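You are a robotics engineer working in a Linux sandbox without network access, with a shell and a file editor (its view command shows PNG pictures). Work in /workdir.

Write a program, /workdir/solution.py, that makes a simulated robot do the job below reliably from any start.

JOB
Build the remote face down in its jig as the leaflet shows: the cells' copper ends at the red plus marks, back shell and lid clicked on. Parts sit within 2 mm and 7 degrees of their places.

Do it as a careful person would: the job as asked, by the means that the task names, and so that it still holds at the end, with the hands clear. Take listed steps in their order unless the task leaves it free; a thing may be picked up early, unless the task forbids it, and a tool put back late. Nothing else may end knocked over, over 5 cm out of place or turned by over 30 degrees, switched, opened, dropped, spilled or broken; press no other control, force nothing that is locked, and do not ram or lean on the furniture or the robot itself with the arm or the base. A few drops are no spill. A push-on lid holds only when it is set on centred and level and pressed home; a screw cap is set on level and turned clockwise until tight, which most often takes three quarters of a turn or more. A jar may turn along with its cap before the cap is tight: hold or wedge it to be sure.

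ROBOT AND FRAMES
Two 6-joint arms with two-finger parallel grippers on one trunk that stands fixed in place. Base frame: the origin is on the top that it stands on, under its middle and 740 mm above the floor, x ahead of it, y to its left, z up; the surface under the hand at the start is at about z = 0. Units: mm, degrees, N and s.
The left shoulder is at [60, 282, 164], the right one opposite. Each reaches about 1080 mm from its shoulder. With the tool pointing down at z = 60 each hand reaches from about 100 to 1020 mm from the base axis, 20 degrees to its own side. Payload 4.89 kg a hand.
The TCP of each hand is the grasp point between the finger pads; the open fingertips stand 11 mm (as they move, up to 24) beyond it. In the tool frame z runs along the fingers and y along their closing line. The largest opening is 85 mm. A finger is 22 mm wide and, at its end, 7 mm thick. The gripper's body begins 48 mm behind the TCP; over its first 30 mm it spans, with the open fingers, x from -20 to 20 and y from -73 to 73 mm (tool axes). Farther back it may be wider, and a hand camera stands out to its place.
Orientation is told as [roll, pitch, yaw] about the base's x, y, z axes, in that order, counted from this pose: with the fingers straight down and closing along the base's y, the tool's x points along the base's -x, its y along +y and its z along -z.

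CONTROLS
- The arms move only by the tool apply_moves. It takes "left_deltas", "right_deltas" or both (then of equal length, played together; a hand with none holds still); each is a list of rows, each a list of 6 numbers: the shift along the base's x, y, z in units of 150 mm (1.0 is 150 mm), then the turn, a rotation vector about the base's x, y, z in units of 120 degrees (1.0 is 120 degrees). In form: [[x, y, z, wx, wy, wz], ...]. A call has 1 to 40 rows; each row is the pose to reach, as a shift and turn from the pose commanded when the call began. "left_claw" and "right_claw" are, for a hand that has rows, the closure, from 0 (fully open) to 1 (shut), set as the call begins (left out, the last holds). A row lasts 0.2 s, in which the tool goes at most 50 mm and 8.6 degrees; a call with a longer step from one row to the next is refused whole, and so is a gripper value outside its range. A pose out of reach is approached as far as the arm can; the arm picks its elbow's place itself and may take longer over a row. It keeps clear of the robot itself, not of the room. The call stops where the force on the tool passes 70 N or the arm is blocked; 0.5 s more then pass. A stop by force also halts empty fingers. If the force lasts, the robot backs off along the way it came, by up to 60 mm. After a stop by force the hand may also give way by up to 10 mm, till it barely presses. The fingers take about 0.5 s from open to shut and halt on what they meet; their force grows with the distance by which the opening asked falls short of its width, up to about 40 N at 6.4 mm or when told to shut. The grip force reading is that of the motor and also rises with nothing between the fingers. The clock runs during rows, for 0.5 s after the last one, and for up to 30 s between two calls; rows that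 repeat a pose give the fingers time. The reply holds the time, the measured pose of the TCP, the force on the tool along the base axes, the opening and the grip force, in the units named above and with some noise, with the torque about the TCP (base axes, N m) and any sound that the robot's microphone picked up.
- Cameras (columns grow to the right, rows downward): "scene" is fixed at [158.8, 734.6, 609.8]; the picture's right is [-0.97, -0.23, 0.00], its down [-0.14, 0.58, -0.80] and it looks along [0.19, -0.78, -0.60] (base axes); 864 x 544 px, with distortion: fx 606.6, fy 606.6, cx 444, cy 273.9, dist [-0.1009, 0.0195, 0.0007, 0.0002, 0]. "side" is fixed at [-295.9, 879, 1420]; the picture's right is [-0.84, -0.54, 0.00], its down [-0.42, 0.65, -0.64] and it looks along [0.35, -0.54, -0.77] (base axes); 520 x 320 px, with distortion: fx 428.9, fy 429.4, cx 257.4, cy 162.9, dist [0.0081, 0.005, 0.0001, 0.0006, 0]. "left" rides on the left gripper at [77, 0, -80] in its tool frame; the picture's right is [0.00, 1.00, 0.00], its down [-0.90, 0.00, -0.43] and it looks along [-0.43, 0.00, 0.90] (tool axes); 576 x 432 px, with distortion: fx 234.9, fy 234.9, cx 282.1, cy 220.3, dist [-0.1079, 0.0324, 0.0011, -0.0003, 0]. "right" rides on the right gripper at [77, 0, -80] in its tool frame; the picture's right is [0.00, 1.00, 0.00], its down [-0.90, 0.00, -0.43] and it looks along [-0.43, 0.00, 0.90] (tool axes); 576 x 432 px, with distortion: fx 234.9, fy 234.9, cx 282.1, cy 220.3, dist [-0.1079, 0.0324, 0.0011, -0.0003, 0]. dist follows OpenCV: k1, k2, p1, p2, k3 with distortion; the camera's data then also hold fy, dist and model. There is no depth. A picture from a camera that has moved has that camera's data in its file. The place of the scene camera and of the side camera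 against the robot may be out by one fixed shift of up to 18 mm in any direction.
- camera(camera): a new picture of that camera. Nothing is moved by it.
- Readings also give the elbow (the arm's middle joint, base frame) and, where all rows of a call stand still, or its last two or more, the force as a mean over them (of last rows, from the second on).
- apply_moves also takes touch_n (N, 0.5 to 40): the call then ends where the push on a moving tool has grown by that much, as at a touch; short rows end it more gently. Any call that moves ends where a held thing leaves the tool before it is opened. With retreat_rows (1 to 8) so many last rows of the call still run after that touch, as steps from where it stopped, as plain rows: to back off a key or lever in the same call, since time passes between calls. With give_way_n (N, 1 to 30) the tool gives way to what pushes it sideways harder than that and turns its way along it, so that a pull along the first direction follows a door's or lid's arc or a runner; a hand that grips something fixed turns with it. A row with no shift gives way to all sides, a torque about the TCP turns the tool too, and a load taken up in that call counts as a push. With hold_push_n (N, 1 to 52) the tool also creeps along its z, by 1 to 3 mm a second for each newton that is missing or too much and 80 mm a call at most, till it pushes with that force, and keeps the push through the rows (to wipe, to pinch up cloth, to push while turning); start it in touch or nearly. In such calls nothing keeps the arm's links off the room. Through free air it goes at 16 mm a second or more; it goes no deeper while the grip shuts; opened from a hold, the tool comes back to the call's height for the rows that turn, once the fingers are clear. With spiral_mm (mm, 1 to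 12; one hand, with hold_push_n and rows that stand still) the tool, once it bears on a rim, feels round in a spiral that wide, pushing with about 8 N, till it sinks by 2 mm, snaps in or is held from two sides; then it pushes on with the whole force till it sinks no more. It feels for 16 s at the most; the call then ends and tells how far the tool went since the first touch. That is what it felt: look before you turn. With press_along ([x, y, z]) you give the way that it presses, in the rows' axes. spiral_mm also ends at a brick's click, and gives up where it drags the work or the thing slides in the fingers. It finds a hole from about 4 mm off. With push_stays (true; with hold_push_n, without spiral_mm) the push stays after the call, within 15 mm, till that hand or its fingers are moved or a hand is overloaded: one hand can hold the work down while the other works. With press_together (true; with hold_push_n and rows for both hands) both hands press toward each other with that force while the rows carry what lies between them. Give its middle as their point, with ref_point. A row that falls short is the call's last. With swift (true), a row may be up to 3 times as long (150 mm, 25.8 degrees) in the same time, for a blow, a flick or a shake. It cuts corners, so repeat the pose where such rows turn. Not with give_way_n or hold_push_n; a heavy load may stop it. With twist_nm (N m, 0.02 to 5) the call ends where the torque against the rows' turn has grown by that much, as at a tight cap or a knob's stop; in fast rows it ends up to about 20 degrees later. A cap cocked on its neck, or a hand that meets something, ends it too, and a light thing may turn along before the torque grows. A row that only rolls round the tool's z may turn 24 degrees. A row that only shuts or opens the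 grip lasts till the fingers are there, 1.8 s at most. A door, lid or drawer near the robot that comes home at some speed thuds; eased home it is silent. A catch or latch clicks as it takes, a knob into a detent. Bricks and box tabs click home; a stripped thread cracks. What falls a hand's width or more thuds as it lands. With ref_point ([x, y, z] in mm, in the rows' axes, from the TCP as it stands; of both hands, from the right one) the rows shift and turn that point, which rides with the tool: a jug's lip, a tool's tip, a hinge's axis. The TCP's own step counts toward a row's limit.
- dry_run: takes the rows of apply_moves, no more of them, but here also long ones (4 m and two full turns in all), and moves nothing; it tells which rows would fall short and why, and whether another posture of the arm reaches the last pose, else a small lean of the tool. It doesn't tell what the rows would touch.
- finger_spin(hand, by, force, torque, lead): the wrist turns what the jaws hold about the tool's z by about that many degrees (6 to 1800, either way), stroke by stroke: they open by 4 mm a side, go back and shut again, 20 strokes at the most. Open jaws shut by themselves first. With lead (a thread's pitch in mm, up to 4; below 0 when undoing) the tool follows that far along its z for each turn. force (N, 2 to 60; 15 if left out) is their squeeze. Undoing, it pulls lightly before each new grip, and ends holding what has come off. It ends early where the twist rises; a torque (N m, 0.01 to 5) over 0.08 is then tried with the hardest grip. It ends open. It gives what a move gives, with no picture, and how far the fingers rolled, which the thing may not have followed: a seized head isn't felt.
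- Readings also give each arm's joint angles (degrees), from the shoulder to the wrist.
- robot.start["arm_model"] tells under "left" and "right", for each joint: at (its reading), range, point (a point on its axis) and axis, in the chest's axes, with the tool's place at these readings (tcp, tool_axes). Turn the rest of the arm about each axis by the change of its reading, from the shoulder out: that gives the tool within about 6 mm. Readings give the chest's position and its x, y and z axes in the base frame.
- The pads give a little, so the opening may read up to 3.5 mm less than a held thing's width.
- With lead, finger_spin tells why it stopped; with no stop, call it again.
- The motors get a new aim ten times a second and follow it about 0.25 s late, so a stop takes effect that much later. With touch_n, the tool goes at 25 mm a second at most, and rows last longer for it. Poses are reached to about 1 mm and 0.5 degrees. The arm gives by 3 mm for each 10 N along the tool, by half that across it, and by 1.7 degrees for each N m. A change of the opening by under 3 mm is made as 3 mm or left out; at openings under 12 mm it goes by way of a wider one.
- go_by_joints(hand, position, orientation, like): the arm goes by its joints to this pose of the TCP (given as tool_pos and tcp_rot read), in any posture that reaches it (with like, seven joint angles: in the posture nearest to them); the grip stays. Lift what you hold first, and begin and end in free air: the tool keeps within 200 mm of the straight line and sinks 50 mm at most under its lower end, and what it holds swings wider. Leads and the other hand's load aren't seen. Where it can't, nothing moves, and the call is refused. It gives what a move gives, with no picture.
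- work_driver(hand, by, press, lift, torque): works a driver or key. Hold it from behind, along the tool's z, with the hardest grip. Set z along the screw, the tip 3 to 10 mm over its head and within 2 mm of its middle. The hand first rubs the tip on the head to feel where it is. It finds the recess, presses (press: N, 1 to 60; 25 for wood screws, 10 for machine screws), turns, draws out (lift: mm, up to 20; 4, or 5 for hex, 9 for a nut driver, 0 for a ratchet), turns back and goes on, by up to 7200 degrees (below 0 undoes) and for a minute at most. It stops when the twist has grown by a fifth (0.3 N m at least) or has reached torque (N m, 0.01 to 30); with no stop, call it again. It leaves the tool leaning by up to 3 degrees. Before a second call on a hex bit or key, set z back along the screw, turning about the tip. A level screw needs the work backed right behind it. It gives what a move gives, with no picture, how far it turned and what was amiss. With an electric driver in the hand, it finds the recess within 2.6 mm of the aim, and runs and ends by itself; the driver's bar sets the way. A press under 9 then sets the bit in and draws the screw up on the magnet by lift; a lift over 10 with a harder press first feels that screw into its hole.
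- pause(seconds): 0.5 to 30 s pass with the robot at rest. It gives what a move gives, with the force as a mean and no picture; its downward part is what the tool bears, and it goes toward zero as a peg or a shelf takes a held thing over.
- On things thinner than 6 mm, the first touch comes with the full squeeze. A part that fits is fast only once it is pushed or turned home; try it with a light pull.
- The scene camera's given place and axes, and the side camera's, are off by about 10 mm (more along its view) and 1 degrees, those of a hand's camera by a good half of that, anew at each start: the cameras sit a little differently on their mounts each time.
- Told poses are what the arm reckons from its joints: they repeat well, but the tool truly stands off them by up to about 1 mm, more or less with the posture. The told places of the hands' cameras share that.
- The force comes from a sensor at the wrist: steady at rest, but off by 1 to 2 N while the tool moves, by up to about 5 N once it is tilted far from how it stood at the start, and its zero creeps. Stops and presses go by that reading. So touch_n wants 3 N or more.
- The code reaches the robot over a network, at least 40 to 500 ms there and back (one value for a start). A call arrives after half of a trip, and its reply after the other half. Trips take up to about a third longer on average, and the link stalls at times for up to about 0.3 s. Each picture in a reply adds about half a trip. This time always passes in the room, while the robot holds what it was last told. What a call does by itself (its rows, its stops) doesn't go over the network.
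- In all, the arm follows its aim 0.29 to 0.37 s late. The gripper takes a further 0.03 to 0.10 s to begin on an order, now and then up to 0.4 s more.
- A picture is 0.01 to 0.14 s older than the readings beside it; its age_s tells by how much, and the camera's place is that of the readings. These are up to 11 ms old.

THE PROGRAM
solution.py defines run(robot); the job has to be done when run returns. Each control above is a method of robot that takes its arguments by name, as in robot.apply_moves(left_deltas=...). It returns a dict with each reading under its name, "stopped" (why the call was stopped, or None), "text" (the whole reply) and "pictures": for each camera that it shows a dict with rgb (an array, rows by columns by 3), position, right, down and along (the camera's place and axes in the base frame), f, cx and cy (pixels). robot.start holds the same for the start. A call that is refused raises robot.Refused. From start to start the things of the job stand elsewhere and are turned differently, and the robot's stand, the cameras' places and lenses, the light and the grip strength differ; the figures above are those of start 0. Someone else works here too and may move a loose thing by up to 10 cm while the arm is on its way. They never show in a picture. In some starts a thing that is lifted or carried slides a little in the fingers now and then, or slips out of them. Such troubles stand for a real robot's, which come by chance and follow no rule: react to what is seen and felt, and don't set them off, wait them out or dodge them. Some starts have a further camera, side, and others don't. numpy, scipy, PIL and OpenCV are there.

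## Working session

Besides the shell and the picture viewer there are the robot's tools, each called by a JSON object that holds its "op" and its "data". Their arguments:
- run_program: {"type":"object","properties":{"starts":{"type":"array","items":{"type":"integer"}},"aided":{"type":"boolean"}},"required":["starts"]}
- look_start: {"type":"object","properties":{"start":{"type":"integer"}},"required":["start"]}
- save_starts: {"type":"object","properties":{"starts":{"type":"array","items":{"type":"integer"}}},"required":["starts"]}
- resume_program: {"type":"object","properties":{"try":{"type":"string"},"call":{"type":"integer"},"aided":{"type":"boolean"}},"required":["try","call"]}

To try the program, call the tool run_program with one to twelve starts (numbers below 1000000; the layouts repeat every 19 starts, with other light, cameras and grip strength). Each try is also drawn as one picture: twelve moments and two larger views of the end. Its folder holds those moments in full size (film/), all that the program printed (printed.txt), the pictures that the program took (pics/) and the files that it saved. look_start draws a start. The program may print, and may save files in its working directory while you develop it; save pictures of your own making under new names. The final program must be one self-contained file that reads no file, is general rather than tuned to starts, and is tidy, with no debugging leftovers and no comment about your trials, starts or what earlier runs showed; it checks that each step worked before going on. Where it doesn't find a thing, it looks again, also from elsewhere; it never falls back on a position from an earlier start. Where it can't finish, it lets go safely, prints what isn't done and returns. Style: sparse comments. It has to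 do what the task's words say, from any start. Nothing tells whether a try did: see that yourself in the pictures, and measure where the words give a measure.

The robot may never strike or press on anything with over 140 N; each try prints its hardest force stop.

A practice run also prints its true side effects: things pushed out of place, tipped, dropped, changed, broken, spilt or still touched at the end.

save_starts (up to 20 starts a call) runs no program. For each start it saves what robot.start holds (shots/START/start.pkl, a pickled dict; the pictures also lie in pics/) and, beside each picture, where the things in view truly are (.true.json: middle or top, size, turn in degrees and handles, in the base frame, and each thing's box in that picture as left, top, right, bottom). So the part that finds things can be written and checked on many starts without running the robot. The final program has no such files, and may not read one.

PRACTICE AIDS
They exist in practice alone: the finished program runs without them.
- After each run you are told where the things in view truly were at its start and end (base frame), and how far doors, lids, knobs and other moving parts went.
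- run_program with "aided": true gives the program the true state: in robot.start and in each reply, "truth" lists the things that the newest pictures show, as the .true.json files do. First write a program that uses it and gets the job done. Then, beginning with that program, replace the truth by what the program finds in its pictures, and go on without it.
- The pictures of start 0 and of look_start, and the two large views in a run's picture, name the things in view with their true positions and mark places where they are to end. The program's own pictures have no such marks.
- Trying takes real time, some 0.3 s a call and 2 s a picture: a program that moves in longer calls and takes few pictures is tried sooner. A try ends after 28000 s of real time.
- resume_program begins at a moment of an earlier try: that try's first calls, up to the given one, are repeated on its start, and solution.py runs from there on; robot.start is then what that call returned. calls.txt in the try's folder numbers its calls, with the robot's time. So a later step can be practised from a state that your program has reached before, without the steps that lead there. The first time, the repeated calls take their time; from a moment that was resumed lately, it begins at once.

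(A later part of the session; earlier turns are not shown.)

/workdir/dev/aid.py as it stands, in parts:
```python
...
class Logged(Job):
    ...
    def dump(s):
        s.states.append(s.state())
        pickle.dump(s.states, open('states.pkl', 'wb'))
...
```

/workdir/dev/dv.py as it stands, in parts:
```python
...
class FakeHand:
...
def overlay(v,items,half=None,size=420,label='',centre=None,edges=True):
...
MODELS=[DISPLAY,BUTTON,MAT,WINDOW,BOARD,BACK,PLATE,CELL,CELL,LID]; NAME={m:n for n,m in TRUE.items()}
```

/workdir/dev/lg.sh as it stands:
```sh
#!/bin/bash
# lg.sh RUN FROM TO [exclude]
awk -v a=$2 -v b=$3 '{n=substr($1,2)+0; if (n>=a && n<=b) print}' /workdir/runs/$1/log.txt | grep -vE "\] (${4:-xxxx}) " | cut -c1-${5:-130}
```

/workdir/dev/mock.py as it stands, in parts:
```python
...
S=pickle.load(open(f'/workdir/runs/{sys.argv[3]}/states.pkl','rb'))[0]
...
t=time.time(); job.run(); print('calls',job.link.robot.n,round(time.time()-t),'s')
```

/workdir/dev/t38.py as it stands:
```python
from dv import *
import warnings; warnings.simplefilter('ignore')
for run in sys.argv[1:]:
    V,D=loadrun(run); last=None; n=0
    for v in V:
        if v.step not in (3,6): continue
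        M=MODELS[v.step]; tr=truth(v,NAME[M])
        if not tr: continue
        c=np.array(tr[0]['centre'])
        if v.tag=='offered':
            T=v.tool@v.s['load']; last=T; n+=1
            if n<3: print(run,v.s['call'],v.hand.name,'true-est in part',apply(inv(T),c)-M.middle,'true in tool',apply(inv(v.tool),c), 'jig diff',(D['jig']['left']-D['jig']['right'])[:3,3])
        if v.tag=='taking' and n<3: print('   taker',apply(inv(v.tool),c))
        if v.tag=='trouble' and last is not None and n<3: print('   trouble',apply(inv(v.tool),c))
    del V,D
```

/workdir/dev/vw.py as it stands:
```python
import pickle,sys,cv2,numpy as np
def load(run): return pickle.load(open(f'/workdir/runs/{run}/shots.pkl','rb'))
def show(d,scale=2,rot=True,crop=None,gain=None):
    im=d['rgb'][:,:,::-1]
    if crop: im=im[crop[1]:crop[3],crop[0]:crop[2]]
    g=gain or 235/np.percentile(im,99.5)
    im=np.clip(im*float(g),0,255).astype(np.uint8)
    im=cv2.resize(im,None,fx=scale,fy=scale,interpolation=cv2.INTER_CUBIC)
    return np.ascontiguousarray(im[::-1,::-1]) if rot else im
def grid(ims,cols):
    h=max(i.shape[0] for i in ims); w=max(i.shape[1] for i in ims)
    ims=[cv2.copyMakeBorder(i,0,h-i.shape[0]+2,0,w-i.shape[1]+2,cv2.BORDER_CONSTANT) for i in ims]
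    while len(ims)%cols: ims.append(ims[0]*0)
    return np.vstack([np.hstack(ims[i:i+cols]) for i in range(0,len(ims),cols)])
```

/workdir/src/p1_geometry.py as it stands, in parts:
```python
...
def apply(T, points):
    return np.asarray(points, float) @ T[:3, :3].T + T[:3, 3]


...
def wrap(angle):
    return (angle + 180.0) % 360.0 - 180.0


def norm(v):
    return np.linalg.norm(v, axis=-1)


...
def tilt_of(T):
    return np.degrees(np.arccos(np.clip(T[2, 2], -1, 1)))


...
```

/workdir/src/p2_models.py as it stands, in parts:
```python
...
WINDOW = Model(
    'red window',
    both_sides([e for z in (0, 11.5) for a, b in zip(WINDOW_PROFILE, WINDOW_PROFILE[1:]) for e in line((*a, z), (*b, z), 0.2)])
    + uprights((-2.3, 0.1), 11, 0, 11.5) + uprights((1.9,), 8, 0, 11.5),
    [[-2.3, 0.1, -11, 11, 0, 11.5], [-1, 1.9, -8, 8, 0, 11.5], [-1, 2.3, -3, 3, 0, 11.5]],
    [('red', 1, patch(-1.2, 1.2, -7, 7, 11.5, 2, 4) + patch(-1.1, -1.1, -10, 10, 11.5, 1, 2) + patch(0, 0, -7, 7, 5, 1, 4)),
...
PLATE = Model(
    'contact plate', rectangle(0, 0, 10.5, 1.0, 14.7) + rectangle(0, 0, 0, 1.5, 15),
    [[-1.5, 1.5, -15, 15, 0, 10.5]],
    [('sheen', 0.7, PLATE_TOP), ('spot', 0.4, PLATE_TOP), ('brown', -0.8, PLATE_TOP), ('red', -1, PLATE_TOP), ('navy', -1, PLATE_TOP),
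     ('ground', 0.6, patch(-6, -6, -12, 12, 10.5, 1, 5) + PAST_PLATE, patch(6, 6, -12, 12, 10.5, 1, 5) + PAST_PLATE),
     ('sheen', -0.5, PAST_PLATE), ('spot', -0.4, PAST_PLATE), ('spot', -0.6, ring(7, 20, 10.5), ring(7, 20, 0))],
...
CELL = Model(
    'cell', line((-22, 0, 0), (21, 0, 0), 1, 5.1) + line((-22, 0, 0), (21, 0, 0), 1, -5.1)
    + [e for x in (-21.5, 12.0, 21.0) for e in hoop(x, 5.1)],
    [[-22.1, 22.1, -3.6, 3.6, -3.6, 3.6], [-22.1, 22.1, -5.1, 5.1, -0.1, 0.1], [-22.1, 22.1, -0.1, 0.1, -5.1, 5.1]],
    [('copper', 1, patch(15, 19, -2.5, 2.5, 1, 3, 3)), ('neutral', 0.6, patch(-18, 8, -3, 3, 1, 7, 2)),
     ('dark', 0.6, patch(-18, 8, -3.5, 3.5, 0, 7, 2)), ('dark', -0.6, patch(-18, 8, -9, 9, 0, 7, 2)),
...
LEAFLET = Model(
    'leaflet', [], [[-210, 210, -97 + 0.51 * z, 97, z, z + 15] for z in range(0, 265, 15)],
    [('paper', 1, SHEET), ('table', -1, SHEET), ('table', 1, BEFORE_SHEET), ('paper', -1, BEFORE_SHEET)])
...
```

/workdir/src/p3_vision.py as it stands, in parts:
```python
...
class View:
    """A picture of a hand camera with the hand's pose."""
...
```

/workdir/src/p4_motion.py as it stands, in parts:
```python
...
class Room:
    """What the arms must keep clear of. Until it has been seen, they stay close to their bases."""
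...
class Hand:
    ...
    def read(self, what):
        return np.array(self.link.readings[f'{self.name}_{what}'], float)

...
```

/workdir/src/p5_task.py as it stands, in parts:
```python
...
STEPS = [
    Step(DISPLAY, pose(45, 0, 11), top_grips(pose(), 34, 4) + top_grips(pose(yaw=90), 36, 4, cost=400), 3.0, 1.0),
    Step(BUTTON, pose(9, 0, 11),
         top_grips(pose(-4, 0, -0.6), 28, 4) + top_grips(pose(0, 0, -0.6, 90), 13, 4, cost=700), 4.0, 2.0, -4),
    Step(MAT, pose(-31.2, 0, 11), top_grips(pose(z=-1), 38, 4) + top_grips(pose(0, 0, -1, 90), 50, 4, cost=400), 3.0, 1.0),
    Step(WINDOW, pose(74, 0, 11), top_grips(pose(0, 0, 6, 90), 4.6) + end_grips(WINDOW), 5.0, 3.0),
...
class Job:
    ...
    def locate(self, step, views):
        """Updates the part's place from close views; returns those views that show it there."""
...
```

```bash
cd /workdir/dev; cat > mkb.py <<'E'
"""collects aside+hover pairs after mishaps into tmp/bench/*.pkl"""
from dv import *
import glob
os.makedirs('../tmp/bench',exist_ok=True)
for run in sys.argv[1:]:
    if not os.path.exists(f'../runs/{run}/shots.pkl'): continue
    D=pickle.load(open(f'../runs/{run}/shots.pkl','rb')); S=D['shots']; out=[]; seen={}; trouble=set()
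    for a,b in zip(S,S[1:]):
        if a['tag']=='trouble': trouble.add(a['step'])
        if a['tag']!='aside' or b['tag']!='hover' or a['name']!=b['name'] or a['step']!=b['step'] or a['step'] not in a['places']: continue
        M=MODELS[a['step']]; P=a['places'][a['step']]
        def tr(s):
            c=[t for t in s['truth'] if t['name']==NAME[M]]
            return min(c,key=lambda t:norm(np.array(t['centre'])[:2]-P[:2,3])) if c else None
        ta,tb=tr(a),tr(b)
        if not ta or not tb or norm(np.array(ta['centre'])-tb['centre'])>1.5: continue
        key=(a['step'],*np.round(np.array(tb['centre'])/3),round(tb['yaw']/5))
        seen[key]=seen.get(key,0)+1
        if seen[key]>1: continue
        out.append(dict(run=run,a=a,b=b,truth=tb,dropped=a['step'] in trouble))
    pickle.dump(dict(cases=out,mounts=D['mounts'],jig=D['jig'],state=D['state']),open(f'../tmp/bench/{run}.pkl','wb'))
    print(run,len(out),sum(c['dropped'] for c in out))
E
python mkb.py $(cd ../runs; ls -d 020* 017*); du -sh ../tmp/bench; head -50 mock.py
```

```text
017_start19 10 1
017_start20 11 1
017_start22 2 1
017_start23 6 2
017_start24 11 1
017_start25 14 4
017_start26 14 5
017_start29 9 1
020_start22 10 8
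020_start28 4 3
020_start29 25 15
020_start30 19 10
020_start31 8 6
020_start32 14 8
020_start34 9 5
020_start36 31 21
282M	../tmp/bench
"""kinematic mock: exercises the task logic with injected failures (no real vision)"""
import pickle,sys,json,traceback,time
for f in ('p1_geometry','p2_models','p3_vision','p4_motion','p5_task'): exec(compile(open(f'/workdir/src/{f}.py').read(),f,'exec'))
seed=int(sys.argv[1]); P=float(sys.argv[2]); rng=np.random.default_rng(seed)
class R:
    class Refused(Exception): pass
    def __init__(s):
        s.start=pickle.load(open('/workdir/shots/0/start.pkl','rb')); s.r={k:v for k,v in s.start.items() if k!='pictures'}; s.n=0
    def dry_run(s,**a): return dict(s.r,text='every row is in reach',stopped=None)
    def camera(s,camera): return dict(s.r,pictures=s.start['pictures'],stopped=None)
    def apply_moves(s,**a):
        s.n+=1; out={}
        for h in (job.left,job.right):
            rows=a.get(h.name+'_deltas')
            if rows is None: continue
            assert 1<=len(rows)<=40
            rows=np.array(rows); T0=h.tool; prev=np.zeros(6)
            for r in rows:
                assert norm(r[:3]-prev[:3])*150<=50.01, 'shift'
                assert turn_between(twist(np.r_[0,0,0,r[3:]*120]),twist(np.r_[0,0,0,prev[3:]*120]))<=8.6,'turn'
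                prev=r
            T=twist(np.r_[0,0,0,prev[3:]*120])@T0; T[:3,3]=T0[:3,3]+prev[:3]*150
            stopped=None
            if 'touch_n' in a and h.opening<1:
                T[2,3]+=2+.4*a['touch_n']+(3 if rng.random()<P else 0); stopped='as much as was asked'
                if a['touch_n']>20 and rng.random()>3*P: out['heard']='snap'
            elif 'touch_n' in a and h.load and rng.random()<3*P: T[2,3]+=6; stopped='as much as was asked'
            if 'hold_push_n' in a and rng.random()<.5 and h.load: T[2,3]-=6
            e=Rotation.from_matrix((T@DOWN)[:3,:3]).as_euler('xyz',degrees=True)
            s.r[h.name+'_tool_pos']=T[:3,3].tolist(); s.r[h.name+'_tcp_rot']=e.tolist()
            if h.name+'_claw' in a:
                w=85.2*(1-a[h.name+'_claw'])
                if h.grip and w<h.grip.width and sys._getframe(4).f_code.co_name=='close_on' and rng.random()>P: w=h.grip.width
                s.r[h.name+'_gripper_width']=w
            if rng.random()<P/8:
                stopped='force'
                if rng.random()<.5 and h.load: s.r[h.name+'_gripper_width']=0.0
        return dict(s.r,stopped=stopped,**out)
job=Job(R())
S=pickle.load(open(f'/workdir/runs/{sys.argv[3]}/states.pkl','rb'))[0]
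TR={STEPS[k]:np.array(T) for k,T in S['places'].items()}
CUR=[None]
def note(*w):
    if w[0] in('==','TROUBLE','GAVE UP'): print(*w,end=' | ')
def recognise(model,views,doubts,guesses=()):
    st=STEPS[len(job.placed)]; return (1.7 if rng.random()>P else .2),TR[st],views[0]
def settle_on(m,T,*a): return 1.7,T
def fit_edges(m,T,*a,**k): return T,.8
def track(m,h,v): return h,.8
def cramped(*a): return rng.random()<.3
```

```bash
cd /workdir/dev; cat > bench.py <<'E'
"""bench.py [filter-expression] : replays locate on stored view pairs; prints the misses"""
from dv import *
import glob,time,warnings,multiprocessing as mp; warnings.simplefilter('ignore'); cv2.setNumThreads(1)
exec(compile(open('/workdir/src/p5_task.py').read(),'p5','exec'))
LOG=[]
def note(*w): LOG.append(w)
def setup(B,c):
    room=Room([np.array([60,420.]),np.array([60,-420.])]); r=B['state']['room']; room.left,room.right,room.front=r[:3]; room.leaflet=np.array(r[3]); room.leaflet_boxes=LEAFLET.boxes
    h=FakeHand(c['a']['name'],B['mounts'][c['a']['name']]); h.room=room; V=[]
    for s in (c['a'],c['b']):
        h.tool,h.opening=s['tool'],s['opening']; V.append(View(s['picture'],h))
    job=Job.__new__(Job); k=c['a']['step']; job.hand=h; job.jig={h:B['jig'][h.name]}; job.placed=STEPS[:k]; job.misses=[]; job.setbacks=[]; job.fallen=c['dropped']; job.room=room
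    job.places={STEPS[j]:T for j,T in c['a']['places'].items()}
    def find(*a): raise Stuck
    job.find=find
    return job,STEPS[k],V
def errors(M,T,t):
    d=apply(T,M.middle)-t['centre']; tilt=tilt_of(T)
    if M is CELL: dt=0
    elif M in (WINDOW,PLATE): dt=min(tilt,180-tilt)-min(t['tilt'],180-t['tilt'])
    else: dt=tilt-t['tilt']
    dy=wrap(np.degrees(np.arctan2(T[1,0],T[0,0]))-t['yaw'])
    if len(M.symmetries)>1 or t['tilt']>90 and M is not CELL: dy=wrap(2*dy)/2
    if M in (WINDOW,PLATE) and t['tilt']>45: dy=0
    return d,dy,dt
def one(path):
    B=pickle.load(open(path,'rb')); out=[]
    for c in B['cases']:
        k=c['a']['step']; M=MODELS[k]; t=c['truth']; dropped=c['dropped']; call=c['b']['call']; run=c['run']
        if len(sys.argv)>1 and not eval(sys.argv[1]): continue
        job,step,V=setup(B,c); t0=time.process_time(); LOG.clear()
        try: job.locate(step,V[:1]); n=len(job.locate(step,V)); T=job.places[step]
        except Stuck: out.append((run,call,M.name,t,None,0,0,0,dropped,None,0)); continue
        sc=[w[1] for w in LOG if w[0]=='joint']
        if os.environ.get('IM'):
            for i,v in enumerate(V): cv2.imwrite(f'/tmp/im_{run}_{call}_{i}.png',overlay(v,[(M,T)],int(os.environ['IM']),340,f'{run[-2:]} {call} {M.name}'))
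        out.append((run,call,M.name,t,errors(M,T,t),n,time.process_time()-t0,sc[0],dropped,T,0))
    return out
if __name__=='__main__':
    for f in glob.glob('/tmp/im_*'): os.remove(f)
    R=[r for o in mp.Pool(2).map(one,sorted(glob.glob('../tmp/bench/*.pkl')),1) for r in o]; bad=0
    for run,call,name,t,e,n,dt,sc,dropped,T,_ in sorted(R,key=lambda r:r[2]):
        wrong=e is None or n<2 or norm(e[0][:2])>1.6 or abs(e[0][2])>2.2 or abs(e[1])>3.5 or abs(e[2])>6
        bad+=wrong
        if wrong or os.environ.get('ALL'): print(run[2]+run[-2:],call,name[:7],'D'*dropped,[int(x) for x in t['centre']],int(t['yaw']),t['tilt'],'|',*(('lost',) if e is None else (np.round(e[0],1),f'y{e[1]:.0f} t{e[2]:.0f} n{n} s{sc:.2f}')))
    print(bad,'of',len(R),'mean time',np.mean([r[6] for r in R]).round(1))
    if os.environ.get('IM'): cv2.imwrite('../tmp/a.png',grid([cv2.imread(f) for f in sorted(glob.glob('/tmp/im_*'))][:16],4))
E
export OMP_NUM_THREADS=1 OPENBLAS_NUM_THREADS=1; time python bench.py
```

```text
032 312 back sh D [266, -53, 19] -87 22 | [-0.1  0.3 -7.7] y-1 t-21 n2 s1.14
032 341 back sh D [271, -45, 19] -90 22 | [-0.9  0.4 -2.4] y-0 t-8 n2 s1.22
032 357 back sh D [276, -46, 25] -89 90 | lost
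725 347 battery D [370, -358, 8] 110 7 | [-1.3  1.1 -1. ] y-0 t0 n2 s1.73
036 706 battery D [360, -55, 6] -73 180 | [ 0.1  0.6 -5.3] y0 t-170 n2 s1.35
036 754 battery D [405, 93, 6] 90 180 | [-0.   0.3 -2.2] y0 t-179 n2 s1.39
036 809 battery D [405, -84, 6] 90 180 | [ 0.1 -0.  -1.5] y0 t-179 n2 s1.43
036 860 battery D [405, 88, 6] 90 180 | [-1.  -0.6 -4.9] y1 t-168 n2 s1.38
036 880 battery D [394, 56, 6] 90 180 | [-0.6 -0.  -1.9] y-0 t-179 n2 s1.39
036 928 battery D [406, -88, 6] 90 180 | [-0.6  0.2 -6. ] y2 t-169 n2 s1.31
036 947 battery D [371, -98, 6] 91 180 | [-1.5 -0.9 -5.8] y2 t-172 n2 s1.38
036 1013 battery D [418, 67, 6] 91 180 | [-0.6  0.1 -1.9] y0 t-179 n2 s1.41
036 1141 battery D [406, 89, 6] -89 180 | [-0.7  0.2 -1.7] y-0 t-180 n2 s1.49
036 1154 battery D [394, 58, 6] -89 180 | [-0.1  0.6 -2. ] y-0 t-180 n2 s1.33
726 238 cell  [218, -427, 19] -95 9 | [ -2.  -17.9 -13.9] y1 t0 n2 s1.34
726 250 cell D [217, -426, 19] -95 11 | [ -2.4 -20.4 -14. ] y1 t0 n2 s1.41
726 376 cell D [287, -1, 26] -90 11 | [ -22.4 -162.2  -21.3] y74 t0 n2 s1.50
030 444 cell  [263, -320, 19] -96 9 | [1.7 0.  0.4] y1 t0 n2 s1.50
036 516 cell D [288, -8, 32] -87 62 | [  6.9   9.1 -13. ] y11 t0 n1 s1.22
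720 213 contact D [479, -365, 2] -169 90 | [ 0.4  0.  -0.5] y0 t-9 n2 s1.47
036 373 contact D [364, -110, 2] 38 90 | [ 1.3  1.4 -0.6] y0 t-0 n2 s1.55
022 81 display D [284, 24, 17] -118 11 | [13.5 26.7  2.3] y-178 t-11 n1 s0.96
028 80 display D [278, -92, 15] -93 5 | [-0.7  3.1  4.2] y2 t-5 n1 s1.06
028 112 display D [278, -93, 15] -92 5 | [-1.2  1.6  4.1] y-3 t-5 n1 s1.03
722 196 power b D [186, 390, 21] -89 0 | [ 113.8 -508.4  -16.9] y-2 t0 n1 s0.97
022 162 power b D [289, 96, 15] 163 180 | [-0.3  0.2 -4.2] y1 t-177 n2 s1.34
022 192 power b D [290, 96, 15] 163 180 | [ 0.4 -0.1 -4.1] y0 t-179 n2 s1.38
022 230 power b D [292, 94, 15] 165 180 | [ 1.1 -0.4 -4.8] y0 t-157 n2 s1.34
022 256 power b D [293, 93, 15] 168 180 | [-0.1  0.9 -6.1] y1 t-177 n2 s1.25
022 282 power b D [294, 92, 15] 174 180 | [-0.5  0.2 -4.1] y0 t-175 n2 s1.24
022 314 power b D [295, 92, 15] 179 180 | [  2.5   0.5 -11. ] y-0 t-180 n2 s1.48
022 333 power b D [295, 92, 15] -180 180 | [-0.1 -0.7 -4.1] y0 t-175 n2 s1.27
031 124 power b D [271, 67, 4] 80 180 | [-0.   0.  -4.2] y-0 t-179 n2 s1.41
031 191 power b D [278, -107, 15] 89 180 | [-0.1  0.5 -4.9] y2 t-174 n2 s1.42
031 211 power b D [278, -106, 15] 88 180 | [-0.  -0.4 -3.5] y0 t-177 n2 s1.41
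031 223 power b D [276, -106, 15] 89 180 | [ 0.9  0.1 -4. ] y-0 t-177 n2 s1.26
031 276 power b D [288, -106, 15] 90 180 | [-0.2 -0.4 -3.8] y-0 t-177 n2 s1.29
723 153 red win D [400, 254, 11] 163 90 | [ 0.1  0.7 -3.6] y0 t-7 n2 s1.14
38 of 197 mean time 2.3
real	4m31.902s
user	7m41.813s
sys	0m2.475s
```

```bash
cd /workdir/dev; export OMP_NUM_THREADS=1 OPENBLAS_NUM_THREADS=1; IM=60 python bench.py "(run[-2:],call) in [('26',238),('26',376),('36',516),('22',81),('22',196),('23',153),('32',312),('28',80)]" | tail -1
```

```text
8 of 8 mean time 2.5
```

View /workdir/tmp/a.png

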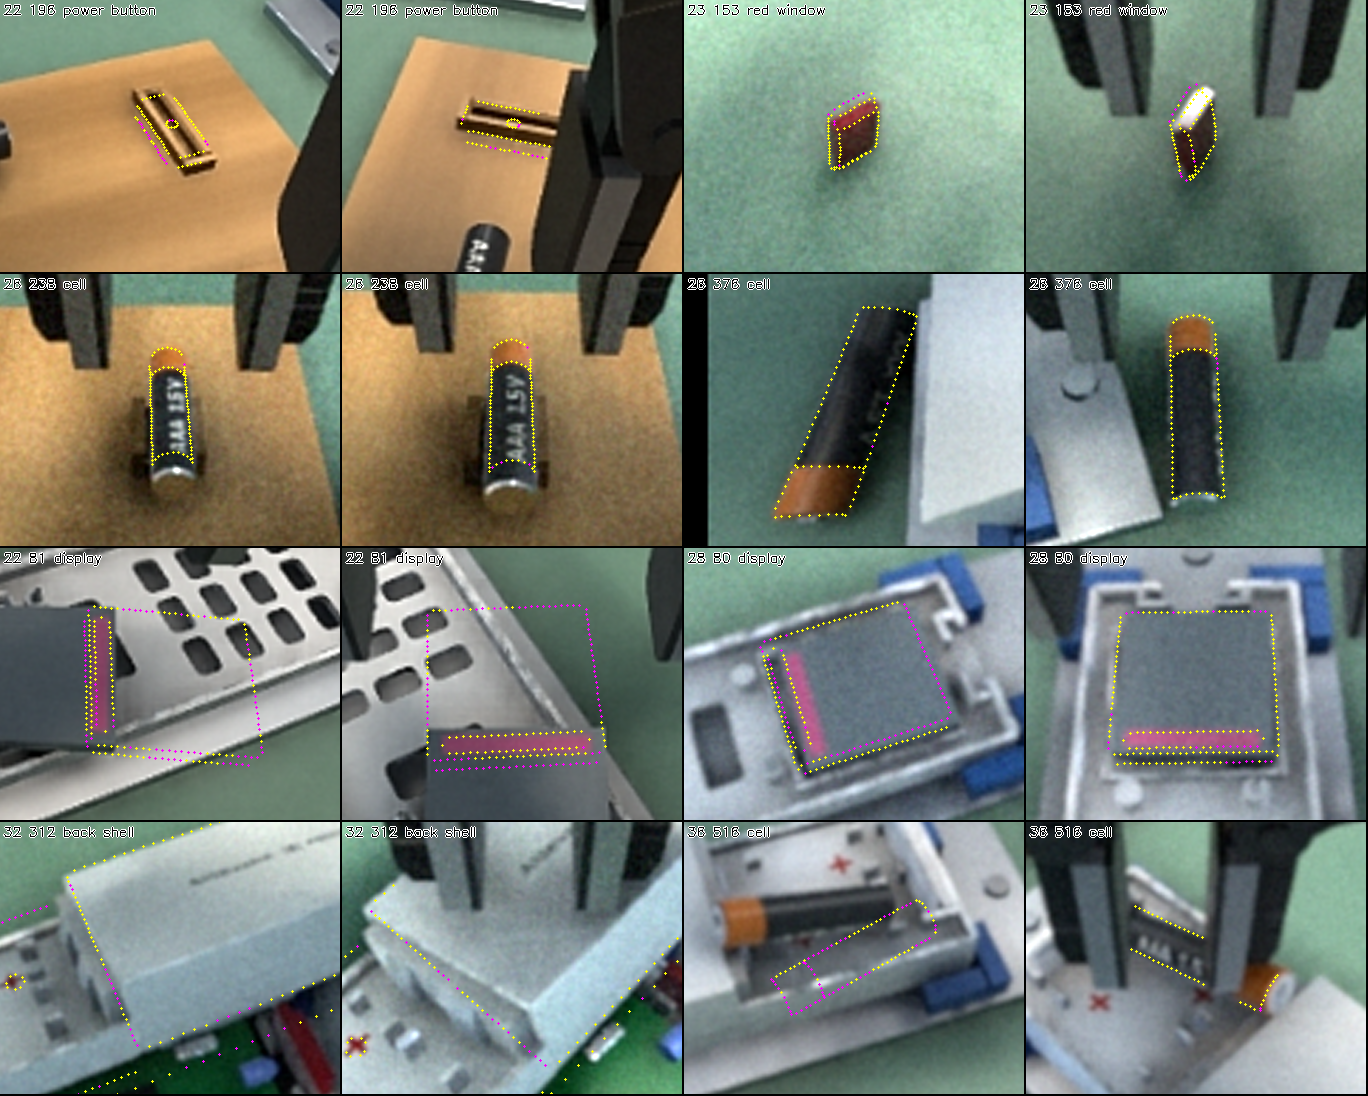

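```bash
cd /workdir/dev; ./lg.sh 020_start34 250 275 "seen|joint|chose" 130; echo; ./lg.sh 020_start36 122 140 "seen|joint" 150; export OMP_NUM_THREADS=1; python t38.py 020_start34 020_start29 020_start30 020_start32 020_start36 017_start25 2>&1 | cut -c1-150; grep -h -A2 "] offered" ../runs/020*/log.txt ../runs/017*/log.txt | grep -E "offered|touched|grip" | cut -c1-100 | awk 'NR<=36'
```

```text
[255]   true aside [296.0, -158.0, 2.0] -2.00 90
[255] part <300.7 -155.0 2.3 r-79.3 p89.9 y122.5> 1
[258]   true hover [296.0, -158.0, 2.0] -2.00 90
[258] part <300.7 -154.9 2.2 r-5.2 p89.9 y-163.6> 2
[261] grip [ 0.09  0.94 -0.06  0.1   0.3  -0.01] 22.00 20.5 [ 0.5 -1.1  5.2]
[263] held [-0.51  0.9   0.04  0.02  1.49  0.14] 0.80 22.00
[265]   true offered [361.0, -5.0, 144.0] -90.00 135
[265] held [ 0.09  0.07  0.25  0.04 -0.55  0.71] 0.82 22.00
[268]   true taking [361.0, -5.0, 144.0] -90.00 135
[270]   true taking [361.0, -5.0, 144.0] -90.00 135
[270] offered [ 0.66 -1.44  2.14  0.23  0.58 -0.31] 0.57
[273] grip [ 0.09  0.07 -0.85 -0.43 -0.13 -0.21] 0.00 44.6 [-0.2 -2.7 -0.2]
[273] TROUBLE the fingers did not get it
[274]   true trouble [361.0, -5.0, 144.0] -90.00 135

[123]   true hover [266.0, 240.0, 27.0] -96.00 0
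[123] part <266.4 239.5 27.0 r0.6 p1.3 y83.6> 2
[126] grip [-0.42  0.52 -0.75  0.2  -0.1   0.19] 28.00 20.5 [-0.6  0.   0.4]
[128] held [-0.4   0.52  0.1   0.04  1.07 -0.09] 0.74 28.00
[130] held [ 0.29 -0.04  0.14 -0.03 -0.83  0.03] 0.69 28.00
[130] jig [ 0.17 -0.15  0.05 -0.05  0.16 -0.09] 0.75
[132] down 0.25 [-0.33  0.17  0.93 -0.19  0.11  0.15] [-0.8  0.   0.6]
[132] down 0.25 [-0.33  0.17  0.93 -0.19  0.11  0.15] [-0.8  0.   0.6]
[133] STOP stopped in row 1 (left hand): the force on the tool passed its limit at 70 N (the readings are from after the stop); the commanded pose is 
[133] KEY stops so far 1, the hardest at 70 N
[134] KEY stops so far 1, the hardest at 70 N
[135] KEY stops so far 1, the hardest at 70 N
[136] KEY stops so far 1, the hardest at 70 N
[137] KEY stops so far 1, the hardest at 70 N
[137] press 8 True 0.28 [-0.3  0.   1.3]
[138] KEY stops so far 1, the hardest at 70 N
[139] KEY stops so far 1, the hardest at 70 N
[140]   true pressed [278.0, -54.0, 12.0] -90.00 0
[140] pressed [ 0.08 -0.11 -0.01  0.04 -0.02 -0.33] 0.95
[140] == key mat (wall 468s, robot 187s)
020_start34 265 left true-est in part [ 0.03  1.44 -0.27] true in tool [-12.11   1.4   22.45] jig diff [-1.12  0.24 -0.8 ]
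   taker [ 0.24  1.16 66.4 ]
   taker [-0.42  0.71 42.51]
   trouble [-1.59  0.95 29.64]
020_start34 280 left true-est in part [-0.38  0.74 -0.03] true in tool [-12.49   0.59  22.18] jig diff [-1.12  0.24 -0.8 ]
   taker [ 0.16  1.11 66.11]
   taker [ 0.77  0.94 42.91]
   trouble [-0.9   0.45 30.03]
020_start29 291 left true-est in part [ 0.17  0.13 -0.31] true in tool [-12.77  -0.24  22.21] jig diff [0.3  0.23 0.17]
   taker [-0.82  0.72 64.38]
   taker [ 0.23  0.48 41.61]
   trouble [-5.77  9.06 70.53]
020_start30 231 left true-est in part [-0.18  0.45  0.4 ] true in tool [-12.8   -0.14  22.42] jig diff [0.61 0.7  0.03]
   taker [-0.6   0.85 64.51]
   taker [-0.82 -0.34 40.72]
   trouble [ 17.28 -46.83 166.54]
020_start30 258 left true-est in part [-0.47  0.4  -0.5 ] true in tool [-12.37  -0.85  22.42] jig diff [0.61 0.7  0.03]
   taker [ 0.08  0.46 65.43]
   taker [-0.21  0.61 41.67]
   trouble [-11.48  -7.98  74.45]
020_start32 217 right true-est in part [-0.7   0.2  -1.02] true in tool [-11.56   0.19  21.69] jig diff [-0.25  0.07 -0.03]
   taker [-0.97 -0.42 65.86]
   taker [ 0.28 -0.76 41.95]
020_start36 216 left true-est in part [-0.77  0.1  -1.32] true in tool [-11.35   0.    21.76] jig diff [ 0.15 -0.69  0.35]
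   taker [-0.66 -0.19 64.87]
   taker [-0.37  0.96 42.23]
   trouble [64.4  -0.74 88.07]
020_start36 380 right true-est in part [-0.25 -0.16 -2.33] true in tool [-9.8   0.52 22.61] jig diff [ 0.15 -0.69  0.35]
   taker [ 1.11  1.03 64.63]
   taker [ 0.75  0.78 40.65]
017_start25 167 right true-est in part [ 0.19  1.02 -0.14] true in tool [-12.76  -0.96  21.87] jig diff [1.22 0.83 0.38]
   taker [-0.05  0.21 65.65]
   taker [ 0.51 -0.08 40.6 ]
[296] offered [ 1.08 -0.35 -1.06 -0.19 -3.51  0.06] 0.70
[299] grip [ 0.22 -0.28 -0.67  0.09  0.03 -0.17] 4.30 40.8 [ 0.7 -0.5  1.1]
[236] offered [ 1.33 -0.87 -1.77  0.05 -2.74  0.18] 0.70
[263] offered [ 0.77 -0.46 -0.98 -0.74  0.24  0.16] 0.79
[266] grip [-0.29 -0.38 -0.56  0.14 -0.09 -0.23] 4.50 37.9 [-0.2 -1.5  0.4]
[415] offered [ 0.16  0.41 -0.35 -1.03 -5.92  0.76] 0.70
[418] grip [-0.17  0.14  0.17  0.2  -0.29  0.08] 3.20 35.9 [-2.9  1.2  2.1]
[222] offered [-0.5  -0.41 -1.28 -1.38 -0.11 -0.46] 0.78
[225] grip [-0.1   0.07  0.24  0.08  0.21  0.  ] 4.30 36.6 [-2.4  1.1  2.8]
[270] offered [ 0.66 -1.44  2.14  0.23  0.58 -0.31] 0.57
[273] grip [ 0.09  0.07 -0.85 -0.43 -0.13 -0.21] 0.00 44.6 [-0.2 -2.7 -0.2]
[285] offered [ 0.2  -1.69  1.99  0.09 -0.08  0.49] 0.49
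[288] grip [-0.02  0.07 -0.95 -0.   -0.16  0.  ] 0.00 44.7 [ 0.1 -2.8  0.8]
[300] offered [ 0.   -1.77  2.04 -0.36  0.05  0.2 ] 0.55
[303] grip [-0.16  0.75 -0.39 -0.02  0.12 -0.15] 0.00 45.1 [ 0.1 -3.4  1.4]
[315] offered [ 0.05 -1.56  1.91 -0.07  2.03 -0.36] 0.57
[318] grip [ 0.13  0.18 -0.5   0.1   0.05 -0.15] 0.00 45.1 [ 0.1 -3.1  1.1]
[330] offered [-0.09 -0.29  1.46  0.12  0.06  0.16] 0.51
[333] grip [-0.3   0.16 -1.4  -0.27 -0.29 -0.11] 0.00 44.7 [-0.1 -3.3  2. ]
[345] offered [-0.5   0.26  1.13  0.27  1.03 -0.48] 0.51
[348] grip [-0.51  0.24 -0.83 -0.21 -0.12 -0.16] 0.00 44.8 [ 0.1 -3.1  1.3]
[360] offered [-0.01 -0.39  1.79 -0.09 -0.89  0.07] 0.37
[363] grip [-0.45  0.13 -0.6  -0.23 -0.06  0.47] 0.00 40.6 [-0.1 -2.  -0.1]
[375] offered [ 0.2  -0.38  1.04 -0.32 -1.59 -1.39] 0.27
[378] grip [ 0.16  0.34 -1.01 -0.1   0.22 -0.05] 0.00 44.1 [ 0.  -4.3  2.7]
[390] offered [-0.33 -0.64  2.37  0.27  0.31 -0.35] 0.37
[393] grip [ 0.32 -0.11 -0.65 -0.16  0.14 -0.07] 0.00 42.0 [ 0.3 -2.2 -0.3]
[405] offered [-0.33  0.02  1.34 -0.29  0.32 -0.38] 0.47
[408] grip [-0.18 -0.12 -0.44  0.25 -0.02 -0.17] 0.00 43.8 [ 0.1 -2.7  0.1]
[420] offered [-0.08 -0.33  0.18 -0.87 -2.37 -0.58] 0.31
[423] grip [ 0.2  -0.08 -0.77  0.11 -0.09  0.32] 0.00 43.3 [-0.3 -3.4  1.7]
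[435] offered [ 0.21 -0.55  1.8  -0.52 -0.69  0.02] 0.44
[438] grip [ 0.52 -0.3  -0.4   0.21  0.12 -0.19] 0.00 38.5 [ 0.  -2.8 -0.7]
[450] offered [-0.08 -0.81  2.16  0.89 -0.18 -0.39] 0.45
[453] grip [-0.04 -0.56 -0.21 -0.02  0.31  0.09] 0.00 43.7 [ 0.2 -2.2 -0.4]
[221] offered [-0.91  0.65 -1.64  0.79  0.63  0.07] 0.72
```

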